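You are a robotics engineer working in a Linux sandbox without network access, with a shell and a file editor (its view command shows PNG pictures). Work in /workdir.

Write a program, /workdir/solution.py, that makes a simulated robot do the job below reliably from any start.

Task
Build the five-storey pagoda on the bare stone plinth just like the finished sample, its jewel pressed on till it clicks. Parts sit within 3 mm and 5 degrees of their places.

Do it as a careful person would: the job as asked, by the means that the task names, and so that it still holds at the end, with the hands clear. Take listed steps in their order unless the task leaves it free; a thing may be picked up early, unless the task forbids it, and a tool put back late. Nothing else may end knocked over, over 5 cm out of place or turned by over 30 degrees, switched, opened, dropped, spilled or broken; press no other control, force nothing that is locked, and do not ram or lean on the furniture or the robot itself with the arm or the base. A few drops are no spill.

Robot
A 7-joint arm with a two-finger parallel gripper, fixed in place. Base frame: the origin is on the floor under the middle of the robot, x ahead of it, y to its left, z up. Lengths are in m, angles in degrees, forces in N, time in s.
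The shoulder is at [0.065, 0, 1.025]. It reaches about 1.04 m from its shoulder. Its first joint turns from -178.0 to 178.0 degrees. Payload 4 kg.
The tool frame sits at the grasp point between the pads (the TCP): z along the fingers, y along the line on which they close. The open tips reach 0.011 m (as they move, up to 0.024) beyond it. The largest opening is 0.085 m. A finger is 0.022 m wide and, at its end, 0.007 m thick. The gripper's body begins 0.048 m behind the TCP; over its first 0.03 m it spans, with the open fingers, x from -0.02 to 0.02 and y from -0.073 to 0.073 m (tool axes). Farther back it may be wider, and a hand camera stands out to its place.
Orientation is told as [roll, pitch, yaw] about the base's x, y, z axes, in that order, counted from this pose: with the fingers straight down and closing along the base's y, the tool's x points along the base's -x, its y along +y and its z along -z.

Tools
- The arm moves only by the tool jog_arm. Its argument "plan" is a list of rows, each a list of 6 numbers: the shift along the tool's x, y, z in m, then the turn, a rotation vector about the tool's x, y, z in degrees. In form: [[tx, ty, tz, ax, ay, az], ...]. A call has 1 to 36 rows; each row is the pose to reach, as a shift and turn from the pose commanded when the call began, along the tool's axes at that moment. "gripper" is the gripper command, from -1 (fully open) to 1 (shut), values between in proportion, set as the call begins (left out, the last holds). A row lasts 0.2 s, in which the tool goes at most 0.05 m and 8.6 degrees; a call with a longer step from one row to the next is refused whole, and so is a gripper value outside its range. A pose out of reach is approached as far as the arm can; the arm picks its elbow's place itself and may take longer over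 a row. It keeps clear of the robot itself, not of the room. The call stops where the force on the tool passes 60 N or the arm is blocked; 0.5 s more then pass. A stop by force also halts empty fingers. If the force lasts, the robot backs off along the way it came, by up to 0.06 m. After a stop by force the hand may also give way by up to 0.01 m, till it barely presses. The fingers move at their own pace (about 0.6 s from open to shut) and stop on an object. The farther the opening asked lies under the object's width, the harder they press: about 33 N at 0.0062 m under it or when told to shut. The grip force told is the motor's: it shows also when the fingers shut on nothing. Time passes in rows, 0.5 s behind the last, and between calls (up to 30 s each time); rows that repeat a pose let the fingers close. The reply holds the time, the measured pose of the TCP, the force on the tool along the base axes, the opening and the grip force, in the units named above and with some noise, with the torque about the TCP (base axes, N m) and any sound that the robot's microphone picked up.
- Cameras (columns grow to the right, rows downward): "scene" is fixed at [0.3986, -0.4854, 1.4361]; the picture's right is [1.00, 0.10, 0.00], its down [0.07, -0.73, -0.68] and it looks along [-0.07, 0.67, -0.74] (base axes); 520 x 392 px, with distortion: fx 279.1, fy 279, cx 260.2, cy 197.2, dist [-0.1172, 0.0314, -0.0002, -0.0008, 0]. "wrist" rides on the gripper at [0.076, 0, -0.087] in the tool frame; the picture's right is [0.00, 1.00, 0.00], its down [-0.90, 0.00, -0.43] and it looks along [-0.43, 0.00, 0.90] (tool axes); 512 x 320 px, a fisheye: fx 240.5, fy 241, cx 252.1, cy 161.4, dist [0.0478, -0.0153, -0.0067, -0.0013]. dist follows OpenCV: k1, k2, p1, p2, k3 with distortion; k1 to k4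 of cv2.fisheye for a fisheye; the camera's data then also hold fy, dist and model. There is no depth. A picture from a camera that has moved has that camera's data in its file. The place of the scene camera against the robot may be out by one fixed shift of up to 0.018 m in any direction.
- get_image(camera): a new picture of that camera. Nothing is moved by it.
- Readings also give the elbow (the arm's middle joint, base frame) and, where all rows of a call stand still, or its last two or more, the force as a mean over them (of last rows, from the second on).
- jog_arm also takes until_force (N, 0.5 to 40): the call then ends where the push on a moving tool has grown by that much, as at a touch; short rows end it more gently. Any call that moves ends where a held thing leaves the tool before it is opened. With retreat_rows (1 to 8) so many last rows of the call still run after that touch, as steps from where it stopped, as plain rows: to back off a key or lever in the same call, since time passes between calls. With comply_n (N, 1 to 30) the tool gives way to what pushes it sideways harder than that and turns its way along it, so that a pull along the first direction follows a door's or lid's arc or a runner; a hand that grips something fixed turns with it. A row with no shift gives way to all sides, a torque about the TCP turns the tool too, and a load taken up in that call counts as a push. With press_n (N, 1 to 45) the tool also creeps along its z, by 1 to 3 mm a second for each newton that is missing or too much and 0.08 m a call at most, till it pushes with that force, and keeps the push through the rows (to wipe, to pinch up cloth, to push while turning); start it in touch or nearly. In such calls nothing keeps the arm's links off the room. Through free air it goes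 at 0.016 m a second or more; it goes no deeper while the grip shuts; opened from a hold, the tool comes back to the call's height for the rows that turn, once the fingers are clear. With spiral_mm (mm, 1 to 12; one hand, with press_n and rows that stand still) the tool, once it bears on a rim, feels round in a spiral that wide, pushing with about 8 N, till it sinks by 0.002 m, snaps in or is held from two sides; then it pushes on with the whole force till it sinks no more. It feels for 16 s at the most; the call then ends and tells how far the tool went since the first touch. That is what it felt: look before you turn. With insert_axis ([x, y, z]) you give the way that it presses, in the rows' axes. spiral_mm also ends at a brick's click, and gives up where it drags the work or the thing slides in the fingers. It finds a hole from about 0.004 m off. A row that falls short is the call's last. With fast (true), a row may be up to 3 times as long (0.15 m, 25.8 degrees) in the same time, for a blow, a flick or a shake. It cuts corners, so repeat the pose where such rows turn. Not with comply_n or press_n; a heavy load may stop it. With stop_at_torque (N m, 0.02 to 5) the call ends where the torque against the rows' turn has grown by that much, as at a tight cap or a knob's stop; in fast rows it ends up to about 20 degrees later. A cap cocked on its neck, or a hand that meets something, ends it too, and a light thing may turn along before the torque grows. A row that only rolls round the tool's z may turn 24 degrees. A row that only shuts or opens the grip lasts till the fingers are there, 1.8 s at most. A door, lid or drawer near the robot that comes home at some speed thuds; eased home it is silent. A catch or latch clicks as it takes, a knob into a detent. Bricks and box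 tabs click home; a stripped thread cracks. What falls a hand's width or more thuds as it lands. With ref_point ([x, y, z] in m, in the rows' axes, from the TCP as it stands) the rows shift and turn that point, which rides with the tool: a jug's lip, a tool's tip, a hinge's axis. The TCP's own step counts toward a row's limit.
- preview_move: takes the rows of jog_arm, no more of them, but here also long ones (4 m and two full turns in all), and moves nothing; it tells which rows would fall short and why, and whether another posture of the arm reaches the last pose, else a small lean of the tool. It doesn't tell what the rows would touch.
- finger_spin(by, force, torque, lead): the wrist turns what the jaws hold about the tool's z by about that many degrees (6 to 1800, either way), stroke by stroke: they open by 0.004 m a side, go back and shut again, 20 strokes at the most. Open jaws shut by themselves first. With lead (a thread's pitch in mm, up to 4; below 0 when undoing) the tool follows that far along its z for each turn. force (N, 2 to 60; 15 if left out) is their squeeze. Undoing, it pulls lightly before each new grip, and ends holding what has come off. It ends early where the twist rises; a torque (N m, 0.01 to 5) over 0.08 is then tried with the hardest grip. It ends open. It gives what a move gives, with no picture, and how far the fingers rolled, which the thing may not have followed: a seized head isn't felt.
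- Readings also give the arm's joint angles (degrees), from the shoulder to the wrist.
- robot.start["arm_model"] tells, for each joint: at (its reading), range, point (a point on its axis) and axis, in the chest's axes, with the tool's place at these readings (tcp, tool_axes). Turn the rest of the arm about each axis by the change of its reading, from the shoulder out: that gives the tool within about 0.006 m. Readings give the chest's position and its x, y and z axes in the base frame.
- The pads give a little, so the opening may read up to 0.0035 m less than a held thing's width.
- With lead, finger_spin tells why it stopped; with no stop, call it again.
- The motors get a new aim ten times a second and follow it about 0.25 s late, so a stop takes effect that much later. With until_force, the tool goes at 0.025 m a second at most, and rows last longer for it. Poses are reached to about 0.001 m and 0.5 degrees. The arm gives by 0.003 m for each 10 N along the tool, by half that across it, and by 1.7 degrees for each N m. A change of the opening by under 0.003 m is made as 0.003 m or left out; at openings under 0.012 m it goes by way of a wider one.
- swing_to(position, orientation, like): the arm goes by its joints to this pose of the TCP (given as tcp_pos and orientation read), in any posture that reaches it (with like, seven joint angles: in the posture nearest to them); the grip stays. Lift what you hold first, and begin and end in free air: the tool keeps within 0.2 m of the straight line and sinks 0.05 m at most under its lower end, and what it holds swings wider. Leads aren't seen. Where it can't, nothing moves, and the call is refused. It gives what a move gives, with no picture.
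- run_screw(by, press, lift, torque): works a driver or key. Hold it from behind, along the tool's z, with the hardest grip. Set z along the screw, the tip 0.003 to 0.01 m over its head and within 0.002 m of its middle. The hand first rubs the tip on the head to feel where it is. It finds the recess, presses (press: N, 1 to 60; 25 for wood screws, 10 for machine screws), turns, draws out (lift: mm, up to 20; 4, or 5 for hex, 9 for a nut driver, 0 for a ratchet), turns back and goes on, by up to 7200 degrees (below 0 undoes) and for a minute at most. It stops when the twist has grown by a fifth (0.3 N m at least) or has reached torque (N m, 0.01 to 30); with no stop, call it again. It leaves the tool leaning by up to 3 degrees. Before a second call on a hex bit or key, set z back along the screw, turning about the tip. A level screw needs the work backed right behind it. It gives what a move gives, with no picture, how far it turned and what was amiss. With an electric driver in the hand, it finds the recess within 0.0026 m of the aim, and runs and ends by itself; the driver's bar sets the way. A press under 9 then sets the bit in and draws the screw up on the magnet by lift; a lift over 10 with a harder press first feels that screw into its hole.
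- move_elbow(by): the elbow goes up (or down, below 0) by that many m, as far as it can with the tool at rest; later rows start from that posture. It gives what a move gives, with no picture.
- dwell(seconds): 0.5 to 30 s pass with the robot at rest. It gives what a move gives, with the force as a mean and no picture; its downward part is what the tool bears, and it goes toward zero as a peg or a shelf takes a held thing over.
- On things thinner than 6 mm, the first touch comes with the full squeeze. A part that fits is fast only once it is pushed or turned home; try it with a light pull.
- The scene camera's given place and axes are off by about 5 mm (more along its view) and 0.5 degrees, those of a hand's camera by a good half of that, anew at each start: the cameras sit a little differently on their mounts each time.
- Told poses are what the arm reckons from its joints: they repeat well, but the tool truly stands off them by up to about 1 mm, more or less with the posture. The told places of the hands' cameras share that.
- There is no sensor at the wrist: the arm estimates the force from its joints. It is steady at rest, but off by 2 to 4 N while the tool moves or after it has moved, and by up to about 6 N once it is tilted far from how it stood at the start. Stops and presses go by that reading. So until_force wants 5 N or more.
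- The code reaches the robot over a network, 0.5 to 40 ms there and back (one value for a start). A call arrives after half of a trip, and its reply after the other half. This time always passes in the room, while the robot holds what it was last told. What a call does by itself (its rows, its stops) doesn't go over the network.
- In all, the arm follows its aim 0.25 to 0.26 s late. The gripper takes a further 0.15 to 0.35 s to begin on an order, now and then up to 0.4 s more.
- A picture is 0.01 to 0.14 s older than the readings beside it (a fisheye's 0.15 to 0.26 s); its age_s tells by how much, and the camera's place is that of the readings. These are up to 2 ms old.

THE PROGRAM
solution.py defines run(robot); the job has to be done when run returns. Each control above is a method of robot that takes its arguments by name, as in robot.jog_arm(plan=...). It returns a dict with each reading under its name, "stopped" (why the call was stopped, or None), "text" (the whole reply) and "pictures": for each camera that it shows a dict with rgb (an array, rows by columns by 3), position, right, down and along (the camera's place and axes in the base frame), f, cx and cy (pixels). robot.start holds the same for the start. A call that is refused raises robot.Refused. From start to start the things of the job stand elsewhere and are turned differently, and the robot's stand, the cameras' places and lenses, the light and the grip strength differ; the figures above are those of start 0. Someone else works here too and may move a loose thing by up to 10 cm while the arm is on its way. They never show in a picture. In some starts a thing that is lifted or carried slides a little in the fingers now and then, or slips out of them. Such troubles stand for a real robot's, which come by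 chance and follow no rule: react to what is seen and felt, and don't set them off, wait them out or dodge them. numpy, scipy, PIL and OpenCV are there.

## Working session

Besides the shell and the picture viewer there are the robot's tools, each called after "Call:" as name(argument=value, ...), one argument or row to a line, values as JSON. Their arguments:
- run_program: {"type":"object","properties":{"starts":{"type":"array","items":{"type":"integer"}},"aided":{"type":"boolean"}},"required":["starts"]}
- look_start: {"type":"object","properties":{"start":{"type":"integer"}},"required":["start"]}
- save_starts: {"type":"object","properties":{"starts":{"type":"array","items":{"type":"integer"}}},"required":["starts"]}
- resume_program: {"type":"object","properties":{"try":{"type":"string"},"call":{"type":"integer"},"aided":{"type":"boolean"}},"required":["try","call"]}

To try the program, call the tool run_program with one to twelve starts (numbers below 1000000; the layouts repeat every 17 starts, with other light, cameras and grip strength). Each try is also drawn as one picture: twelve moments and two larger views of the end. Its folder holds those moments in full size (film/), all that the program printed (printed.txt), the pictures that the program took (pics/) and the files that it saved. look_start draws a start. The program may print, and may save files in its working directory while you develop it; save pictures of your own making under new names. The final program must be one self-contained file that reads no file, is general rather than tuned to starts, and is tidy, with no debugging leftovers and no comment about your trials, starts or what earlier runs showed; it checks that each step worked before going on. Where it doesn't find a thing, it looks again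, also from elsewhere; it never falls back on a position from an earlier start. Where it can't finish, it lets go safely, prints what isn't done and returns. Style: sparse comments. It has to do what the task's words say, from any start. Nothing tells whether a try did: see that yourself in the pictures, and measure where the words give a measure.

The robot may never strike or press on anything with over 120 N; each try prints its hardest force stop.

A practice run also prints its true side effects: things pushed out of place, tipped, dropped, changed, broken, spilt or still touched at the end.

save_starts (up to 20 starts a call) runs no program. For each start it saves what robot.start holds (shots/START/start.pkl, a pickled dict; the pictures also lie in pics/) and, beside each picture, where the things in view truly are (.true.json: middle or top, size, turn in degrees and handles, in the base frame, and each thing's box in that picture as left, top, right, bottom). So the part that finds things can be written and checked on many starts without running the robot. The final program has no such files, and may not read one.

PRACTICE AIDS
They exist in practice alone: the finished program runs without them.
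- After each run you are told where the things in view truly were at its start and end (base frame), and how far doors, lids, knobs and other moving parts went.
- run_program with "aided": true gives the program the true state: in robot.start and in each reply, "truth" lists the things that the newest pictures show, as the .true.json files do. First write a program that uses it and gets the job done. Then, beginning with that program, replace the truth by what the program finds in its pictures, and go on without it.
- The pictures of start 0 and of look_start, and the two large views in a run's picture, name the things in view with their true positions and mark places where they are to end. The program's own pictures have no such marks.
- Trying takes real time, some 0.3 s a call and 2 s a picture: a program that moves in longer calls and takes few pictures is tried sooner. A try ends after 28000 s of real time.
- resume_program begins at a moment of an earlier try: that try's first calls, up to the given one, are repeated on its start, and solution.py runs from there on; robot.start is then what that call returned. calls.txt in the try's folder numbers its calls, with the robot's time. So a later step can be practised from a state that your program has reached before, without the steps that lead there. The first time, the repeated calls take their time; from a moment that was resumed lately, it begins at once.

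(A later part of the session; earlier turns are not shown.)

View /workdir/runs/002_start1/pics/000_scene.png

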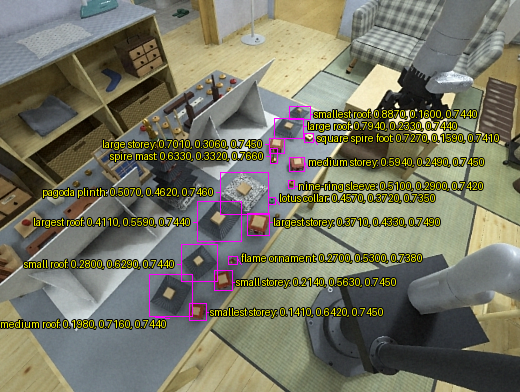

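View /workdir/runs/002_start1/pics/000_wrist.png

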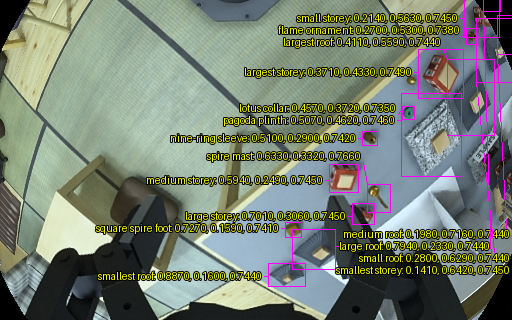

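```bash
cd /workdir; cat > summ.py <<'E'
import json,pickle,numpy as np,cv2
ims=[]
for s in range(17):
    d=pickle.load(open(f'shots/{s}/start.pkl','rb'))
    T={}
    for c in ('scene','wrist'):
        for t in json.load(open(f'shots/{s}/pics/000_{c}.true.json'))['things']: T[t['name']]=t
    print('==',s,'tcp',d['tcp_pos'],d['orientation'],'chest',d['chest position'],'cam',d['pictures']['scene']['position'], d['pictures']['scene']['rgb'].shape,d['pictures']['wrist']['rgb'].shape, d['joint angles'])
    for n,t in T.items():
        c=t['centre']
        print('   %-20s'%n,c,t['size'],t['yaw'],t['tilt'],t['foot_top_z'],'r=%.2f'%np.hypot(c[0]-.065,c[1]), {k:v for k,v in t.items() if k not in('name','centre','size','yaw','tilt','foot_top_z','box')} or '')
    ims.append(d['pictures']['scene']['rgb'])
for k in range(3):
    g=ims[k*6:k*6+6]
    while len(g)<6:g.append(np.zeros_like(g[0]))
    cv2.imwrite(f'pics/m{k}.png',np.vstack([np.hstack(g[:3]),np.hstack(g[3:])])[...,::-1])
E
python3 summ.py
```

```text
== 0 tcp [0.0598, 0.4558, 1.003] [0.0, 0.0, 0.0] chest [-0.0001, -0.0001, 1.0248] cam [ 0.3986 -0.4854  1.4361] (392, 520, 3) (320, 512, 3) [88.1, 22.2, -2.5, 86.7, 1.0, 71.1, 89.3]
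   pagoda plinth        [0.459, 0.412, 0.746] [0.124, 0.124, 0.032] -58.0 0 [0.73, 0.762] r=0.57 
   largest storey       [0.474, 0.602, 0.749] [0.055, 0.055, 0.038] -63.0 0 [0.73, 0.768] r=0.73 
   largest roof         [0.371, 0.534, 0.744] [0.104, 0.104, 0.029] -44.0 0 [0.73, 0.759] r=0.62 
   large storey         [0.594, 0.181, 0.745] [0.05, 0.05, 0.03] 46.0 0 [0.73, 0.76] r=0.56 
   large roof           [0.573, 0.311, 0.744] [0.095, 0.095, 0.029] -30.0 0 [0.73, 0.759] r=0.60 
   medium storey        [0.834, 0.079, 0.745] [0.045, 0.045, 0.03] 104.0 0 [0.73, 0.76] r=0.77 
   medium roof          [0.153, 0.74, 0.744] [0.086, 0.086, 0.029] -70.0 0 [0.73, 0.759] r=0.75 
   small storey         [0.264, 0.457, 0.745] [0.04, 0.04, 0.03] 116.0 0 [0.73, 0.76] r=0.50 
   small roof           [0.281, 0.649, 0.744] [0.077, 0.077, 0.029] -176.0 0 [0.73, 0.759] r=0.68 
   smallest storey      [0.229, 0.57, 0.745] [0.035, 0.035, 0.03] -155.0 0 [0.73, 0.76] r=0.59 
   smallest roof        [0.739, 0.192, 0.744] [0.068, 0.068, 0.029] -87.0 0 [0.73, 0.759] r=0.70 
   square spire foot    [0.795, 0.017, 0.741] [0.026, 0.026, 0.023] 135.0 0 [0.73, 0.753] r=0.73 
   spire mast           [0.696, 0.033, 0.766] [0.024, 0.024, 0.072] 162.0 0 [0.73, 0.802] r=0.63 
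   lotus collar         [0.635, 0.077, 0.735] [0.022, 0.022, 0.01] 115.0 0 [0.73, 0.74] r=0.58 
   nine-ring sleeve     [0.379, 0.325, 0.742] [0.02, 0.02, 0.025] -24.0 0 [0.73, 0.755] r=0.45 
   flame ornament       [0.314, 0.398, 0.738] [0.021, 0.021, 0.016] 43.0 0 [0.73, 0.746] r=0.47 
== 1 tcp [0.4435, 0.0637, 1.0505] [0.0, -0.1, 0.0] chest [0.0001, -0.0001, 1.0249] cam [0.061  0.4981 1.4336] (392, 520, 3) (320, 512, 3) [-36.7, 22.8, -65.5, 91.3, 21.0, 79.5, 149.0]
   pagoda plinth        [0.507, 0.462, 0.746] [0.124, 0.124, 0.032] -46.0 0 [0.73, 0.762] r=0.64 
   largest storey       [0.371, 0.433, 0.749] [0.055, 0.055, 0.038] -26.0 0 [0.73, 0.768] r=0.53 
   largest roof         [0.411, 0.559, 0.744] [0.104, 0.104, 0.029] -43.0 0 [0.73, 0.759] r=0.66 
   large storey         [0.701, 0.306, 0.745] [0.05, 0.05, 0.03] 158.0 0 [0.73, 0.76] r=0.71 
   large roof           [0.794, 0.233, 0.744] [0.095, 0.095, 0.029] -38.0 0 [0.73, 0.759] r=0.77 
   medium storey        [0.594, 0.249, 0.745] [0.045, 0.045, 0.03] -95.0 0 [0.73, 0.76] r=0.58 
   medium roof          [0.198, 0.716, 0.744] [0.086, 0.086, 0.029] -123.0 0 [0.73, 0.759] r=0.73 
   small storey         [0.214, 0.563, 0.745] [0.04, 0.04, 0.03] 99.0 0 [0.73, 0.76] r=0.58 
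   small roof           [0.28, 0.629, 0.744] [0.077, 0.077, 0.029] -56.0 0 [0.73, 0.759] r=0.66 
   smallest storey      [0.141, 0.642, 0.745] [0.035, 0.035, 0.03] -17.0 0 [0.73, 0.76] r=0.65 
   smallest roof        [0.887, 0.16, 0.744] [0.068, 0.068, 0.029] -141.0 0 [0.73, 0.759] r=0.84 
   square spire foot    [0.727, 0.159, 0.741] [0.026, 0.026, 0.023] 123.0 0 [0.73, 0.753] r=0.68 
   spire mast           [0.633, 0.332, 0.766] [0.024, 0.024, 0.072] 100.0 0 [0.73, 0.802] r=0.66 
   lotus collar         [0.457, 0.372, 0.735] [0.022, 0.022, 0.01] 135.0 0 [0.73, 0.74] r=0.54 
   nine-ring sleeve     [0.51, 0.29, 0.742] [0.02, 0.02, 0.025] -102.0 0 [0.73, 0.755] r=0.53 
   flame ornament       [0.27, 0.53, 0.738] [0.021, 0.021, 0.016] 173.0 0 [0.73, 0.746] r=0.57 
== 2 tcp [0.3097, 0.3401, 1.0405] [0.0, 0.0, 0.0] chest [-0.0001, 0.0, 1.0247] cam [ 0.4019 -0.4854  1.4363] (392, 520, 3) (320, 512, 3) [52.2, 16.3, -1.7, 88.3, 0.5, 75.4, 126.0]
   pagoda plinth        [0.465, 0.318, 0.746] [0.124, 0.124, 0.032] -47.0 0 [0.73, 0.762] r=0.51 
   largest storey       [0.243, 0.365, 0.749] [0.055, 0.055, 0.038] -41.0 0 [0.73, 0.768] r=0.41 
   largest roof         [0.382, 0.443, 0.744] [0.104, 0.104, 0.029] -33.0 0 [0.73, 0.759] r=0.54 
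   large storey         [0.747, -0.071, 0.745] [0.05, 0.05, 0.03] -38.0 0 [0.73, 0.76] r=0.69 
   large roof           [0.566, 0.166, 0.744] [0.095, 0.095, 0.029] -71.0 0 [0.73, 0.759] r=0.53 
   medium storey        [0.674, -0.108, 0.745] [0.045, 0.045, 0.03] -11.0 0 [0.73, 0.76] r=0.62 
   medium roof          [0.145, 0.622, 0.744] [0.086, 0.086, 0.029] 118.0 0 [0.73, 0.759] r=0.63 
   small storey         [0.071, 0.508, 0.745] [0.04, 0.04, 0.03] 130.0 0 [0.73, 0.76] r=0.51 
   small roof           [0.264, 0.54, 0.744] [0.077, 0.077, 0.029] -30.0 0 [0.73, 0.759] r=0.58 
   smallest storey      [0.189, 0.473, 0.745] [0.035, 0.035, 0.03] -12.0 0 [0.73, 0.76] r=0.49 
   smallest roof        [0.753, 0.054, 0.744] [0.068, 0.068, 0.029] 55.0 0 [0.73, 0.759] r=0.69 
   square spire foot    [0.462, 0.113, 0.741] [0.026, 0.026, 0.023] 156.0 0 [0.73, 0.753] r=0.41 
   spire mast           [0.592, -0.036, 0.766] [0.024, 0.024, 0.072] -90.0 0 [0.73, 0.802] r=0.53 
   lotus collar         [0.393, 0.231, 0.735] [0.022, 0.022, 0.01] -48.0 0 [0.73, 0.74] r=0.40 
   nine-ring sleeve     [0.537, 0.031, 0.742] [0.02, 0.02, 0.025] -159.0 0 [0.73, 0.755] r=0.47 
   flame ornament       [0.305, 0.284, 0.738] [0.021, 0.021, 0.016] -133.0 0 [0.73, 0.746] r=0.37 
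== 3 tcp [0.5314, 0.0723, 0.9836] [0.0, 0.0, 0.0] chest [0.0001, 0.0, 1.0247] cam [ 0.4097 -0.64    1.4356] (392, 520, 3) (320, 512, 3) [-22.7, 35.8, -54.0, 83.6, 29.3, 75.4, 146.5]
   pagoda plinth        [0.556, -0.044, 0.746] [0.124, 0.124, 0.032] -93.0 0 [0.73, 0.762] r=0.49 
   largest storey       [0.481, 0.109, 0.749] [0.055, 0.055, 0.038] -106.0 0 [0.73, 0.768] r=0.43 
   largest roof         [0.633, 0.102, 0.744] [0.104, 0.104, 0.029] 5.0 0 [0.73, 0.759] r=0.58 
   large storey         [0.446, -0.267, 0.745] [0.05, 0.05, 0.03] 175.0 0 [0.73, 0.76] r=0.47 
   large roof           [0.559, -0.186, 0.744] [0.095, 0.095, 0.029] -175.0 0 [0.73, 0.759] r=0.53 
   medium storey        [0.496, -0.501, 0.745] [0.045, 0.045, 0.03] -96.0 0 [0.73, 0.76] r=0.66 
   medium roof          [0.488, 0.465, 0.744] [0.086, 0.086, 0.029] 26.0 0 [0.73, 0.759] r=0.63 
   small storey         [0.41, -0.079, 0.745] [0.04, 0.04, 0.03] -19.0 0 [0.73, 0.76] r=0.35 
   small roof           [0.52, 0.253, 0.744] [0.077, 0.077, 0.029] -57.0 0 [0.73, 0.759] r=0.52 
   smallest storey      [0.396, 0.439, 0.745] [0.035, 0.035, 0.03] 180.0 0 [0.73, 0.76] r=0.55 
   smallest roof        [0.543, -0.326, 0.744] [0.068, 0.068, 0.029] -47.0 0 [0.73, 0.759] r=0.58 
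   square spire foot    [0.419, -0.327, 0.741] [0.026, 0.026, 0.023] 151.0 0 [0.73, 0.753] r=0.48 
   spire mast           [0.436, -0.205, 0.766] [0.024, 0.024, 0.072] -29.0 0 [0.73, 0.802] r=0.42 
   lotus collar         [0.412, -0.147, 0.735] [0.022, 0.022, 0.01] 149.0 0 [0.73, 0.74] r=0.38 
   nine-ring sleeve     [0.384, -0.01, 0.742] [0.02, 0.02, 0.025] -34.0 0 [0.73, 0.755] r=0.32 
   flame ornament       [0.511, 0.338, 0.738] [0.021, 0.021, 0.016] -49.0 0 [0.73, 0.746] r=0.56 
== 4 tcp [0.0212, 0.3759, 1.0729] [0.0, 0.0, 0.0] chest [-0.0002, -0.0, 1.0248] cam [0.2173 0.644  1.2715] (392, 520, 3) (320, 512, 3) [95.7, 9.4, 0.0, 91.2, 0.0, 79.5, 84.3]
   pagoda plinth        [0.488, 0.361, 0.746] [0.124, 0.124, 0.032] -45.0 0 [0.73, 0.762] r=0.56 
   largest storey       [0.299, 0.385, 0.749] [0.055, 0.055, 0.038] 2.0 0 [0.73, 0.768] r=0.45 
   largest roof         [0.364, 0.48, 0.744] [0.104, 0.104, 0.029] -40.0 0 [0.73, 0.759] r=0.57 
   large storey         [0.409, 0.251, 0.745] [0.05, 0.05, 0.03] 53.0 0 [0.73, 0.76] r=0.43 
   large roof           [0.595, 0.278, 0.744] [0.095, 0.095, 0.029] -33.0 0 [0.73, 0.759] r=0.60 
   medium storey        [0.746, 0.09, 0.745] [0.045, 0.045, 0.03] -109.0 0 [0.73, 0.76] r=0.69 
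   medium roof          [0.098, 0.628, 0.744] [0.086, 0.086, 0.029] 84.0 0 [0.73, 0.759] r=0.63 
   small storey         [0.223, 0.474, 0.745] [0.04, 0.04, 0.03] 101.0 0 [0.73, 0.76] r=0.50 
   small roof           [0.281, 0.567, 0.744] [0.077, 0.077, 0.029] 136.0 0 [0.73, 0.759] r=0.61 
   smallest storey      [0.428, 0.554, 0.745] [0.035, 0.035, 0.03] 163.0 0 [0.73, 0.76] r=0.66 
   smallest roof        [0.598, 0.087, 0.744] [0.068, 0.068, 0.029] -42.0 0 [0.73, 0.759] r=0.54 
   square spire foot    [0.87, 0.026, 0.741] [0.026, 0.026, 0.023] -115.0 0 [0.73, 0.753] r=0.81 
   spire mast           [0.632, 0.152, 0.766] [0.024, 0.024, 0.072] -85.0 0 [0.73, 0.802] r=0.59 
   lotus collar         [0.661, 0.219, 0.735] [0.022, 0.022, 0.01] 175.0 0 [0.73, 0.74] r=0.63 
   nine-ring sleeve     [0.503, 0.173, 0.742] [0.02, 0.02, 0.025] -44.0 0 [0.73, 0.755] r=0.47 
   flame ornament       [0.161, 0.459, 0.738] [0.021, 0.021, 0.016] 48.0 0 [0.73, 0.746] r=0.47 
== 5 tcp [0.1143, 0.4452, 1.0091] [0.0, 0.0, 0.1] chest [0.0001, -0.0002, 1.0247] cam [0.3977 0.6424 1.2719] (392, 520, 3) (320, 512, 3) [79.9, 21.1, -4.2, 87.3, 1.6, 71.6, 95.7]
   pagoda plinth        [0.452, 0.396, 0.746] [0.124, 0.124, 0.032] -45.0 0 [0.73, 0.762] r=0.55 
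   largest storey       [0.197, 0.452, 0.749] [0.055, 0.055, 0.038] 166.0 0 [0.73, 0.768] r=0.47 
   largest roof         [0.333, 0.471, 0.744] [0.104, 0.104, 0.029] 140.0 0 [0.73, 0.759] r=0.54 
   large storey         [0.497, 0.154, 0.745] [0.05, 0.05, 0.03] -61.0 0 [0.73, 0.76] r=0.46 
   large roof           [0.542, 0.256, 0.744] [0.095, 0.095, 0.029] 39.0 0 [0.73, 0.759] r=0.54 
   medium storey        [0.636, 0.076, 0.745] [0.045, 0.045, 0.03] -140.0 0 [0.73, 0.76] r=0.58 
   medium roof          [0.148, 0.706, 0.744] [0.086, 0.086, 0.029] -6.0 0 [0.73, 0.759] r=0.71 
   small storey         [0.193, 0.573, 0.745] [0.04, 0.04, 0.03] 81.0 0 [0.73, 0.76] r=0.59 
   small roof           [0.265, 0.631, 0.744] [0.077, 0.077, 0.029] 144.0 0 [0.73, 0.759] r=0.66 
   smallest storey      [0.078, 0.613, 0.745] [0.035, 0.035, 0.03] 137.0 0 [0.73, 0.76] r=0.61 
   smallest roof        [0.686, 0.169, 0.744] [0.068, 0.068, 0.029] -158.0 0 [0.73, 0.759] r=0.64 
   square spire foot    [0.561, 0.085, 0.741] [0.026, 0.026, 0.023] 7.0 0 [0.73, 0.753] r=0.50 
   spire mast           [0.768, 0.123, 0.766] [0.024, 0.024, 0.072] -6.0 0 [0.73, 0.802] r=0.71 
   lotus collar         [0.67, 0.012, 0.735] [0.022, 0.022, 0.01] 154.0 0 [0.73, 0.74] r=0.61 
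   nine-ring sleeve     [0.379, 0.571, 0.742] [0.02, 0.02, 0.025] -122.0 0 [0.73, 0.755] r=0.65 
   flame ornament       [0.27, 0.388, 0.738] [0.021, 0.021, 0.016] -126.0 0 [0.73, 0.746] r=0.44 
== 6 tcp [0.5361, 0.0901, 0.979] [0.0, -0.1, 0.0] chest [-0.0, -0.0, 1.0247] cam [0.0626 0.5062 1.4356] (392, 520, 3) (320, 512, 3) [-20.5, 37.5, -55.1, 82.5, 31.0, 75.9, 143.6]
   pagoda plinth        [0.534, 0.376, 0.746] [0.124, 0.124, 0.032] -38.0 0 [0.73, 0.762] r=0.60 
   largest storey       [0.289, 0.446, 0.749] [0.055, 0.055, 0.038] 147.0 0 [0.73, 0.768] r=0.50 
   largest roof         [0.422, 0.482, 0.744] [0.104, 0.104, 0.029] -36.0 0 [0.73, 0.759] r=0.60 
   large storey         [0.687, 0.058, 0.745] [0.05, 0.05, 0.03] 165.0 0 [0.73, 0.76] r=0.62 
   large roof           [0.658, 0.298, 0.744] [0.095, 0.095, 0.029] -39.0 0 [0.73, 0.759] r=0.66 
   medium storey        [0.553, 0.223, 0.745] [0.045, 0.045, 0.03] 136.0 0 [0.73, 0.76] r=0.54 
   medium roof          [0.117, 0.692, 0.744] [0.086, 0.086, 0.029] 5.0 0 [0.73, 0.759] r=0.69 
   small storey         [0.192, 0.517, 0.745] [0.04, 0.04, 0.03] 51.0 0 [0.73, 0.76] r=0.53 
   small roof           [0.322, 0.64, 0.744] [0.077, 0.077, 0.029] 149.0 0 [0.73, 0.759] r=0.69 
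   smallest storey      [0.186, 0.62, 0.745] [0.035, 0.035, 0.03] -129.0 0 [0.73, 0.76] r=0.63 
   smallest roof        [0.713, 0.186, 0.744] [0.068, 0.068, 0.029] -82.0 0 [0.73, 0.759] r=0.67 
   square spire foot    [0.877, 0.088, 0.741] [0.026, 0.026, 0.023] 65.0 0 [0.73, 0.753] r=0.82 
   spire mast           [0.466, 0.255, 0.766] [0.024, 0.024, 0.072] 153.0 0 [0.73, 0.802] r=0.48 
   lotus collar         [0.446, 0.312, 0.735] [0.022, 0.022, 0.01] -68.0 0 [0.73, 0.74] r=0.49 
   nine-ring sleeve     [0.477, 0.554, 0.742] [0.02, 0.02, 0.025] 74.0 0 [0.73, 0.755] r=0.69 
   flame ornament       [0.248, 0.535, 0.738] [0.021, 0.021, 0.016] 51.0 0 [0.73, 0.746] r=0.57 
== 7 tcp [0.1871, 0.4193, 0.9875] [0.0, 0.0, 0.0] chest [0.0, 0.0001, 1.0248] cam [0.3975 0.6435 1.4316] (392, 520, 3) (320, 512, 3) [73.8, 20.6, 1.2, 92.2, -0.5, 67.3, 107.5]
   pagoda plinth        [0.559, 0.344, 0.746] [0.124, 0.124, 0.032] -57.0 0 [0.73, 0.762] r=0.60 
   largest storey       [0.353, 0.405, 0.749] [0.055, 0.055, 0.038] 60.0 0 [0.73, 0.768] r=0.50 
   largest roof         [0.454, 0.471, 0.744] [0.104, 0.104, 0.029] -53.0 0 [0.73, 0.759] r=0.61 
   large storey         [0.618, 0.081, 0.745] [0.05, 0.05, 0.03] -135.0 0 [0.73, 0.76] r=0.56 
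   large roof           [0.692, 0.254, 0.744] [0.095, 0.095, 0.029] -37.0 0 [0.73, 0.759] r=0.68 
   medium storey        [0.719, 0.121, 0.745] [0.045, 0.045, 0.03] -144.0 0 [0.73, 0.76] r=0.67 
   medium roof          [0.195, 0.558, 0.744] [0.086, 0.086, 0.029] 101.0 0 [0.73, 0.759] r=0.57 
   small storey         [0.461, 0.251, 0.745] [0.04, 0.04, 0.03] -157.0 0 [0.73, 0.76] r=0.47 
   small roof           [0.339, 0.525, 0.744] [0.077, 0.077, 0.029] 138.0 0 [0.73, 0.759] r=0.59 
   smallest storey      [0.241, 0.655, 0.745] [0.035, 0.035, 0.03] -131.0 0 [0.73, 0.76] r=0.68 
   smallest roof        [0.776, 0.18, 0.744] [0.068, 0.068, 0.029] 135.0 0 [0.73, 0.759] r=0.73 
   square spire foot    [0.559, 0.116, 0.741] [0.026, 0.026, 0.023] 20.0 0 [0.73, 0.753] r=0.51 
   spire mast           [0.835, 0.143, 0.766] [0.024, 0.024, 0.072] -8.0 0 [0.73, 0.802] r=0.78 
   lotus collar         [0.419, 0.338, 0.735] [0.022, 0.022, 0.01] 177.0 0 [0.73, 0.74] r=0.49 
   nine-ring sleeve     [0.287, 0.382, 0.742] [0.02, 0.02, 0.025] 100.0 0 [0.73, 0.755] r=0.44 
   flame ornament       [0.547, 0.2, 0.738] [0.021, 0.021, 0.016] 118.0 0 [0.73, 0.746] r=0.52 
== 8 tcp [0.3196, 0.3306, 1.0193] [0.0, 0.0, 0.0] chest [0.0001, -0.0001, 1.0247] cam [ 0.4007 -0.6324  1.4396] (392, 520, 3) (320, 512, 3) [50.2, 16.9, -1.9, 91.4, 0.6, 71.7, 127.8]
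   pagoda plinth        [0.489, 0.299, 0.746] [0.124, 0.124, 0.032] -45.0 0 [0.73, 0.762] r=0.52 
   largest storey       [0.261, 0.348, 0.749] [0.055, 0.055, 0.038] 47.0 0 [0.73, 0.768] r=0.40 
   largest roof         [0.371, 0.401, 0.744] [0.104, 0.104, 0.029] -135.0 0 [0.73, 0.759] r=0.50 
   large storey         [0.647, -0.079, 0.745] [0.05, 0.05, 0.03] -63.0 0 [0.73, 0.76] r=0.59 
   large roof           [0.572, 0.168, 0.744] [0.095, 0.095, 0.029] -24.0 0 [0.73, 0.759] r=0.53 
   medium storey        [0.792, -0.103, 0.745] [0.045, 0.045, 0.03] 55.0 0 [0.73, 0.76] r=0.73 
   medium roof          [0.129, 0.588, 0.744] [0.086, 0.086, 0.029] 101.0 0 [0.73, 0.759] r=0.59 
   small storey         [0.378, 0.259, 0.745] [0.04, 0.04, 0.03] -173.0 0 [0.73, 0.76] r=0.41 
   small roof           [0.289, 0.522, 0.744] [0.077, 0.077, 0.029] -48.0 0 [0.73, 0.759] r=0.57 
   smallest storey      [0.214, 0.423, 0.745] [0.035, 0.035, 0.03] 160.0 0 [0.73, 0.76] r=0.45 
   smallest roof        [0.705, 0.097, 0.744] [0.068, 0.068, 0.029] 8.0 0 [0.73, 0.759] r=0.65 
   square spire foot    [0.798, 0.028, 0.741] [0.026, 0.026, 0.023] -115.0 0 [0.73, 0.753] r=0.73 
   spire mast           [0.654, 0.02, 0.766] [0.024, 0.024, 0.072] -155.0 0 [0.73, 0.802] r=0.59 
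   lotus collar         [0.429, 0.131, 0.735] [0.022, 0.022, 0.01] 130.0 0 [0.73, 0.74] r=0.39 
   nine-ring sleeve     [0.592, 0.048, 0.742] [0.02, 0.02, 0.025] -178.0 0 [0.73, 0.755] r=0.53 
   flame ornament       [0.286, 0.262, 0.738] [0.021, 0.021, 0.016] -161.0 0 [0.73, 0.746] r=0.34 
== 9 tcp [0.3322, 0.2683, 1.0518] [0.0, 0.1, 0.0] chest [-0.0001, 0.0, 1.0249] cam [0.0612 0.6412 1.2638] (392, 520, 3) (320, 512, 3) [40.2, 10.8, -5.0, 93.4, 1.0, 75.9, 134.5]
   pagoda plinth        [0.525, 0.324, 0.746] [0.124, 0.124, 0.032] 57.0 0 [0.73, 0.762] r=0.56 
   largest storey       [0.236, 0.409, 0.749] [0.055, 0.055, 0.038] 119.0 0 [0.73, 0.768] r=0.44 
   largest roof         [0.407, 0.428, 0.744] [0.104, 0.104, 0.029] -46.0 0 [0.73, 0.759] r=0.55 
   large storey         [0.769, -0.079, 0.745] [0.05, 0.05, 0.03] 131.0 0 [0.73, 0.76] r=0.71 
   large roof           [0.588, 0.18, 0.744] [0.095, 0.095, 0.029] -57.0 0 [0.73, 0.759] r=0.55 
   medium storey        [0.768, 0.095, 0.745] [0.045, 0.045, 0.03] -46.0 0 [0.73, 0.76] r=0.71 
   medium roof          [0.2, 0.591, 0.744] [0.086, 0.086, 0.029] -78.0 0 [0.73, 0.759] r=0.61 
   small storey         [0.505, 0.47, 0.745] [0.04, 0.04, 0.03] -15.0 0 [0.73, 0.76] r=0.64 
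   small roof           [0.294, 0.498, 0.744] [0.077, 0.077, 0.029] -140.0 0 [0.73, 0.759] r=0.55 
   smallest storey      [0.075, 0.547, 0.745] [0.035, 0.035, 0.03] 139.0 0 [0.73, 0.76] r=0.55 
   smallest roof        [0.73, -0.01, 0.744] [0.068, 0.068, 0.029] 133.0 0 [0.73, 0.759] r=0.67 
   square spire foot    [0.712, 0.164, 0.741] [0.026, 0.026, 0.023] 161.0 0 [0.73, 0.753] r=0.67 
   spire mast           [0.569, 0.07, 0.766] [0.024, 0.024, 0.072] -47.0 0 [0.73, 0.802] r=0.51 
   lotus collar         [0.456, 0.184, 0.735] [0.022, 0.022, 0.01] -141.0 0 [0.73, 0.74] r=0.43 
   nine-ring sleeve     [0.505, 0.116, 0.742] [0.02, 0.02, 0.025] 85.0 0 [0.73, 0.755] r=0.46 
   flame ornament       [0.442, 0.264, 0.738] [0.021, 0.021, 0.016] -135.0 0 [0.73, 0.746] r=0.46 
== 10 tcp [0.5428, 0.026, 1.0102] [0.0, 0.0, 0.0] chest [-0.0, -0.0, 1.0248] cam [0.2238 0.6414 1.4326] (392, 520, 3) (320, 512, 3) [-26.9, 34.7, -52.7, 79.0, 27.4, 79.6, 154.4]
   pagoda plinth        [0.386, 0.313, 0.746] [0.124, 0.124, 0.032] -47.0 0 [0.73, 0.762] r=0.45 
   largest storey       [0.12, 0.466, 0.749] [0.055, 0.055, 0.038] 6.0 0 [0.73, 0.768] r=0.47 
   largest roof         [0.321, 0.458, 0.744] [0.104, 0.104, 0.029] -49.0 0 [0.73, 0.759] r=0.52 
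   large storey         [0.504, 0.053, 0.745] [0.05, 0.05, 0.03] -50.0 0 [0.73, 0.76] r=0.44 
   large roof           [0.498, 0.229, 0.744] [0.095, 0.095, 0.029] -42.0 0 [0.73, 0.759] r=0.49 
   medium storey        [0.552, -0.034, 0.745] [0.045, 0.045, 0.03] 39.0 0 [0.73, 0.76] r=0.49 
   medium roof          [0.09, 0.605, 0.744] [0.086, 0.086, 0.029] -89.0 0 [0.73, 0.759] r=0.61 
   small storey         [-0.027, 0.633, 0.745] [0.04, 0.04, 0.03] -29.0 0 [0.73, 0.76] r=0.64 
   small roof           [0.19, 0.536, 0.744] [0.077, 0.077, 0.029] 38.0 0 [0.73, 0.759] r=0.55 
   smallest storey      [0.037, 0.503, 0.745] [0.035, 0.035, 0.03] 130.0 0 [0.73, 0.76] r=0.50 
   smallest roof        [0.705, -0.033, 0.744] [0.068, 0.068, 0.029] 153.0 0 [0.73, 0.759] r=0.64 
   square spire foot    [0.615, 0.147, 0.741] [0.026, 0.026, 0.023] 166.0 0 [0.73, 0.753] r=0.57 
   spire mast           [0.55, 0.098, 0.766] [0.024, 0.024, 0.072] -162.0 0 [0.73, 0.802] r=0.49 
   lotus collar         [0.313, 0.199, 0.735] [0.022, 0.022, 0.01] 169.0 0 [0.73, 0.74] r=0.32 
   nine-ring sleeve     [0.231, 0.258, 0.742] [0.02, 0.02, 0.025] -94.0 0 [0.73, 0.755] r=0.31 
   flame ornament       [0.281, 0.248, 0.738] [0.021, 0.021, 0.016] -122.0 0 [0.73, 0.746] r=0.33 
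== 11 tcp [0.4556, -0.0617, 1.0594] [0.1, -0.1, 0.3] chest [-0.0, 0.0001, 1.0247] cam [0.3971 0.6393 1.2735] (392, 520, 3) (320, 512, 3) [118.2, -44.3, 80.0, 91.0, 43.7, 96.1, 144.2]
   pagoda plinth        [0.468, 0.357, 0.746] [0.124, 0.124, 0.032] -41.0 0 [0.73, 0.762] r=0.54 
   largest storey       [0.234, 0.41, 0.749] [0.055, 0.055, 0.038] -131.0 0 [0.73, 0.768] r=0.44 
   largest roof         [0.372, 0.485, 0.744] [0.104, 0.104, 0.029] -51.0 0 [0.73, 0.759] r=0.57 
   large storey         [0.758, 0.038, 0.745] [0.05, 0.05, 0.03] -165.0 0 [0.73, 0.76] r=0.69 
   large roof           [0.596, 0.233, 0.744] [0.095, 0.095, 0.029] -49.0 0 [0.73, 0.759] r=0.58 
   medium storey        [0.802, 0.108, 0.745] [0.045, 0.045, 0.03] 71.0 0 [0.73, 0.76] r=0.74 
   medium roof          [0.133, 0.632, 0.744] [0.086, 0.086, 0.029] -56.0 0 [0.73, 0.759] r=0.64 
   small storey         [0.394, 0.276, 0.745] [0.04, 0.04, 0.03] -126.0 0 [0.73, 0.76] r=0.43 
   small roof           [0.246, 0.58, 0.744] [0.077, 0.077, 0.029] 130.0 0 [0.73, 0.759] r=0.61 
   smallest storey      [0.152, 0.479, 0.745] [0.035, 0.035, 0.03] -128.0 0 [0.73, 0.76] r=0.49 
   smallest roof        [0.683, 0.163, 0.744] [0.068, 0.068, 0.029] -65.0 0 [0.73, 0.759] r=0.64 
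   square spire foot    [0.601, 0.069, 0.741] [0.026, 0.026, 0.023] 0.0 0 [0.73, 0.753] r=0.54 
   spire mast           [0.768, -0.046, 0.766] [0.024, 0.024, 0.072] 145.0 0 [0.73, 0.802] r=0.70 
   lotus collar         [0.42, 0.172, 0.735] [0.022, 0.022, 0.01] 7.0 0 [0.73, 0.74] r=0.39 
   nine-ring sleeve     [0.334, 0.353, 0.742] [0.02, 0.02, 0.025] -12.0 0 [0.73, 0.755] r=0.44 
   flame ornament       [0.265, 0.471, 0.738] [0.021, 0.021, 0.016] -67.0 0 [0.73, 0.746] r=0.51 
== 12 tcp [0.4595, 0.0076, 1.03] [0.2, 0.1, 0.0] chest [-0.0, -0.0002, 1.0246] cam [0.0549 0.6388 1.4343] (392, 520, 3) (320, 512, 3) [-47.0, 48.4, -98.2, 92.1, 47.8, 94.7, 130.0]
   pagoda plinth        [0.468, 0.324, 0.746] [0.124, 0.124, 0.032] -40.0 0 [0.73, 0.762] r=0.52 
   largest storey       [0.052, 0.622, 0.749] [0.055, 0.055, 0.038] 147.0 0 [0.73, 0.768] r=0.62 
   largest roof         [0.294, 0.395, 0.744] [0.104, 0.104, 0.029] -132.0 0 [0.73, 0.759] r=0.46 
   large storey         [0.367, 0.241, 0.745] [0.05, 0.05, 0.03] -52.0 0 [0.73, 0.76] r=0.39 
   large roof           [0.56, 0.22, 0.744] [0.095, 0.095, 0.029] -47.0 0 [0.73, 0.759] r=0.54 
   medium storey        [0.72, 0.112, 0.745] [0.045, 0.045, 0.03] 33.0 0 [0.73, 0.76] r=0.66 
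   medium roof          [0.178, 0.601, 0.744] [0.086, 0.086, 0.029] -50.0 0 [0.73, 0.759] r=0.61 
   small storey         [0.156, 0.417, 0.745] [0.04, 0.04, 0.03] -44.0 0 [0.73, 0.76] r=0.43 
   small roof           [0.244, 0.508, 0.744] [0.077, 0.077, 0.029] -35.0 0 [0.73, 0.759] r=0.54 
   smallest storey      [0.106, 0.464, 0.745] [0.035, 0.035, 0.03] 98.0 0 [0.73, 0.76] r=0.47 
   smallest roof        [0.61, 0.082, 0.744] [0.068, 0.068, 0.029] 79.0 0 [0.73, 0.759] r=0.55 
   square spire foot    [0.521, 0.125, 0.741] [0.026, 0.026, 0.023] 146.0 0 [0.73, 0.753] r=0.47 
   spire mast           [0.439, 0.097, 0.766] [0.024, 0.024, 0.072] -50.0 0 [0.73, 0.802] r=0.39 
   lotus collar         [0.745, 0.017, 0.735] [0.022, 0.022, 0.01] -27.0 0 [0.73, 0.74] r=0.68 
   nine-ring sleeve     [0.489, 0.18, 0.742] [0.02, 0.02, 0.025] -110.0 0 [0.73, 0.755] r=0.46 
   flame ornament       [0.373, 0.169, 0.738] [0.021, 0.021, 0.016] -139.0 0 [0.73, 0.746] r=0.35 
== 13 tcp [0.3567, 0.3107, 0.9772] [0.0, 0.0, 0.0] chest [-0.0001, 0.0001, 1.0249] cam [0.2228 0.6375 1.2626] (392, 520, 3) (320, 512, 3) [43.9, 20.2, -3.0, 94.9, 1.1, 64.9, 132.8]
   pagoda plinth        [0.526, 0.221, 0.746] [0.124, 0.124, 0.032] 135.0 0 [0.73, 0.762] r=0.51 
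   largest storey       [0.374, 0.356, 0.749] [0.055, 0.055, 0.038] -134.0 0 [0.73, 0.768] r=0.47 
   largest roof         [0.472, 0.426, 0.744] [0.104, 0.104, 0.029] -39.0 0 [0.73, 0.759] r=0.59 
   large storey         [0.678, 0.046, 0.745] [0.05, 0.05, 0.03] -111.0 0 [0.73, 0.76] r=0.61 
   large roof           [0.739, 0.209, 0.744] [0.095, 0.095, 0.029] 48.0 0 [0.73, 0.759] r=0.71 
   medium storey        [0.847, -0.118, 0.745] [0.045, 0.045, 0.03] 0.0 0 [0.73, 0.76] r=0.79 
   medium roof          [0.285, 0.578, 0.744] [0.086, 0.086, 0.029] 137.0 0 [0.73, 0.759] r=0.62 
   small storey         [0.336, 0.487, 0.745] [0.04, 0.04, 0.03] 45.0 0 [0.73, 0.76] r=0.56 
   small roof           [0.397, 0.534, 0.744] [0.077, 0.077, 0.029] -48.0 0 [0.73, 0.759] r=0.63 
   smallest storey      [0.23, 0.485, 0.745] [0.035, 0.035, 0.03] -100.0 0 [0.73, 0.76] r=0.51 
   smallest roof        [0.662, 0.298, 0.744] [0.068, 0.068, 0.029] -49.0 0 [0.73, 0.759] r=0.67 
   square spire foot    [0.588, 0.13, 0.741] [0.026, 0.026, 0.023] -112.0 0 [0.73, 0.753] r=0.54 
   spire mast           [0.931, 0.063, 0.766] [0.024, 0.024, 0.072] 102.0 0 [0.73, 0.802] r=0.87 
   lotus collar         [0.758, -0.062, 0.735] [0.022, 0.022, 0.01] 143.0 0 [0.73, 0.74] r=0.70 
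   nine-ring sleeve     [0.763, 0.068, 0.742] [0.02, 0.02, 0.025] 9.0 0 [0.73, 0.755] r=0.70 
   flame ornament       [0.585, 0.34, 0.738] [0.021, 0.021, 0.016] -161.0 0 [0.73, 0.746] r=0.62 
== 14 tcp [0.4654, 0.2589, 1.0554] [0.0, 0.0, 0.1] chest [-0.0, -0.0001, 1.0248] cam [ 0.2235 -0.6334  1.4388] (392, 520, 3) (320, 512, 3) [20.6, 25.2, -19.2, 73.8, 8.1, 82.3, 140.9]
   pagoda plinth        [0.529, 0.344, 0.746] [0.124, 0.124, 0.032] -51.0 0 [0.73, 0.762] r=0.58 
   largest storey       [0.372, 0.365, 0.749] [0.055, 0.055, 0.038] -151.0 0 [0.73, 0.768] r=0.48 
   largest roof         [0.442, 0.463, 0.744] [0.104, 0.104, 0.029] -44.0 0 [0.73, 0.759] r=0.60 
   large storey         [0.598, 0.12, 0.745] [0.05, 0.05, 0.03] -72.0 0 [0.73, 0.76] r=0.55 
   large roof           [0.646, 0.247, 0.744] [0.095, 0.095, 0.029] -111.0 0 [0.73, 0.759] r=0.63 
   medium storey        [0.872, 0.101, 0.745] [0.045, 0.045, 0.03] 139.0 0 [0.73, 0.76] r=0.81 
   medium roof          [0.283, 0.653, 0.744] [0.086, 0.086, 0.029] 166.0 0 [0.73, 0.759] r=0.69 
   small storey         [0.208, 0.713, 0.745] [0.04, 0.04, 0.03] -135.0 0 [0.73, 0.76] r=0.73 
   small roof           [0.37, 0.561, 0.744] [0.077, 0.077, 0.029] -43.0 0 [0.73, 0.759] r=0.64 
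   smallest storey      [0.262, 0.441, 0.745] [0.035, 0.035, 0.03] -63.0 0 [0.73, 0.76] r=0.48 
   smallest roof        [0.839, -0.042, 0.744] [0.068, 0.068, 0.029] 58.0 0 [0.73, 0.759] r=0.78 
   square spire foot    [0.489, 0.214, 0.741] [0.026, 0.026, 0.023] 98.0 0 [0.73, 0.753] r=0.47 
   spire mast           [0.739, -0.032, 0.766] [0.024, 0.024, 0.072] 102.0 0 [0.73, 0.802] r=0.67 
   lotus collar         [0.684, 0.126, 0.735] [0.022, 0.022, 0.01] 122.0 0 [0.73, 0.74] r=0.63 
   nine-ring sleeve     [0.728, 0.11, 0.742] [0.02, 0.02, 0.025] 173.0 0 [0.73, 0.755] r=0.67 
   flame ornament       [0.22, 0.511, 0.738] [0.021, 0.021, 0.016] -10.0 0 [0.73, 0.746] r=0.53 
== 15 tcp [0.2658, 0.3984, 0.9938] [0.0, 0.0, 0.0] chest [-0.0002, -0.0, 1.0248] cam [ 0.2295 -0.4878  1.4369] (392, 520, 3) (320, 512, 3) [62.0, 21.6, -0.8, 89.4, 0.3, 69.0, 117.2]
   pagoda plinth        [0.443, 0.252, 0.746] [0.124, 0.124, 0.032] -61.0 0 [0.73, 0.762] r=0.45 
   largest storey       [0.238, 0.285, 0.749] [0.055, 0.055, 0.038] 131.0 0 [0.73, 0.768] r=0.33 
   largest roof         [0.336, 0.357, 0.744] [0.104, 0.104, 0.029] -44.0 0 [0.73, 0.759] r=0.45 
   large storey         [0.696, -0.194, 0.745] [0.05, 0.05, 0.03] 158.0 0 [0.73, 0.76] r=0.66 
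   large roof           [0.566, 0.154, 0.744] [0.095, 0.095, 0.029] -68.0 0 [0.73, 0.759] r=0.52 
   medium storey        [0.608, -0.034, 0.745] [0.045, 0.045, 0.03] 127.0 0 [0.73, 0.76] r=0.54 
   medium roof          [0.11, 0.581, 0.744] [0.086, 0.086, 0.029] 65.0 0 [0.73, 0.759] r=0.58 
   small storey         [0.155, 0.368, 0.745] [0.04, 0.04, 0.03] 107.0 0 [0.73, 0.76] r=0.38 
   small roof           [0.24, 0.426, 0.744] [0.077, 0.077, 0.029] 31.0 0 [0.73, 0.759] r=0.46 
   smallest storey      [0.125, 0.437, 0.745] [0.035, 0.035, 0.03] 0.0 0 [0.73, 0.76] r=0.44 
   smallest roof        [0.69, 0.05, 0.744] [0.068, 0.068, 0.029] -47.0 0 [0.73, 0.759] r=0.63 
   square spire foot    [0.481, 0.029, 0.741] [0.026, 0.026, 0.023] 99.0 0 [0.73, 0.753] r=0.42 
   spire mast           [0.798, -0.072, 0.766] [0.024, 0.024, 0.072] 47.0 0 [0.73, 0.802] r=0.74 
   lotus collar         [0.395, 0.103, 0.735] [0.022, 0.022, 0.01] -11.0 0 [0.73, 0.74] r=0.35 
   nine-ring sleeve     [0.538, -0.057, 0.742] [0.02, 0.02, 0.025] 171.0 0 [0.73, 0.755] r=0.48 
   flame ornament       [0.15, 0.296, 0.738] [0.021, 0.021, 0.016] 46.0 0 [0.73, 0.746] r=0.31 
== 16 tcp [0.4604, -0.0124, 1.0569] [0.3, -0.1, 0.2] chest [-0.0001, 0.0001, 1.0245] cam [0.0618 0.6453 1.4346] (392, 520, 3) (320, 512, 3) [125.0, -44.0, 80.6, 91.4, 43.3, 95.3, 137.4]
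   pagoda plinth        [0.52, 0.327, 0.746] [0.124, 0.124, 0.032] -43.0 0 [0.73, 0.762] r=0.56 
   largest storey       [0.309, 0.347, 0.749] [0.055, 0.055, 0.038] -170.0 0 [0.73, 0.768] r=0.42 
   largest roof         [0.422, 0.426, 0.744] [0.104, 0.104, 0.029] -42.0 0 [0.73, 0.759] r=0.56 
   large storey         [0.575, 0.127, 0.745] [0.05, 0.05, 0.03] 31.0 0 [0.73, 0.76] r=0.53 
   large roof           [0.635, 0.23, 0.744] [0.095, 0.095, 0.029] -111.0 0 [0.73, 0.759] r=0.61 
   medium storey        [0.792, 0.052, 0.745] [0.045, 0.045, 0.03] 128.0 0 [0.73, 0.76] r=0.73 
   medium roof          [0.149, 0.691, 0.744] [0.086, 0.086, 0.029] 134.0 0 [0.73, 0.759] r=0.70 
   small storey         [0.268, 0.452, 0.745] [0.04, 0.04, 0.03] 53.0 0 [0.73, 0.76] r=0.50 
   small roof           [0.33, 0.518, 0.744] [0.077, 0.077, 0.029] -159.0 0 [0.73, 0.759] r=0.58 
   smallest storey      [0.173, 0.574, 0.745] [0.035, 0.035, 0.03] -110.0 0 [0.73, 0.76] r=0.58 
   smallest roof        [0.722, 0.128, 0.744] [0.068, 0.068, 0.029] -2.0 0 [0.73, 0.759] r=0.67 
   square spire foot    [0.774, -0.102, 0.741] [0.026, 0.026, 0.023] -22.0 0 [0.73, 0.753] r=0.72 
   spire mast           [0.806, -0.029, 0.766] [0.024, 0.024, 0.072] -139.0 0 [0.73, 0.802] r=0.74 
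   lotus collar         [0.601, 0.029, 0.735] [0.022, 0.022, 0.01] -156.0 0 [0.73, 0.74] r=0.54 
   nine-ring sleeve     [0.408, 0.242, 0.742] [0.02, 0.02, 0.025] -73.0 0 [0.73, 0.755] r=0.42 
   flame ornament       [0.133, 0.532, 0.738] [0.021, 0.021, 0.016] -3.0 0 [0.73, 0.746] r=0.54 
```

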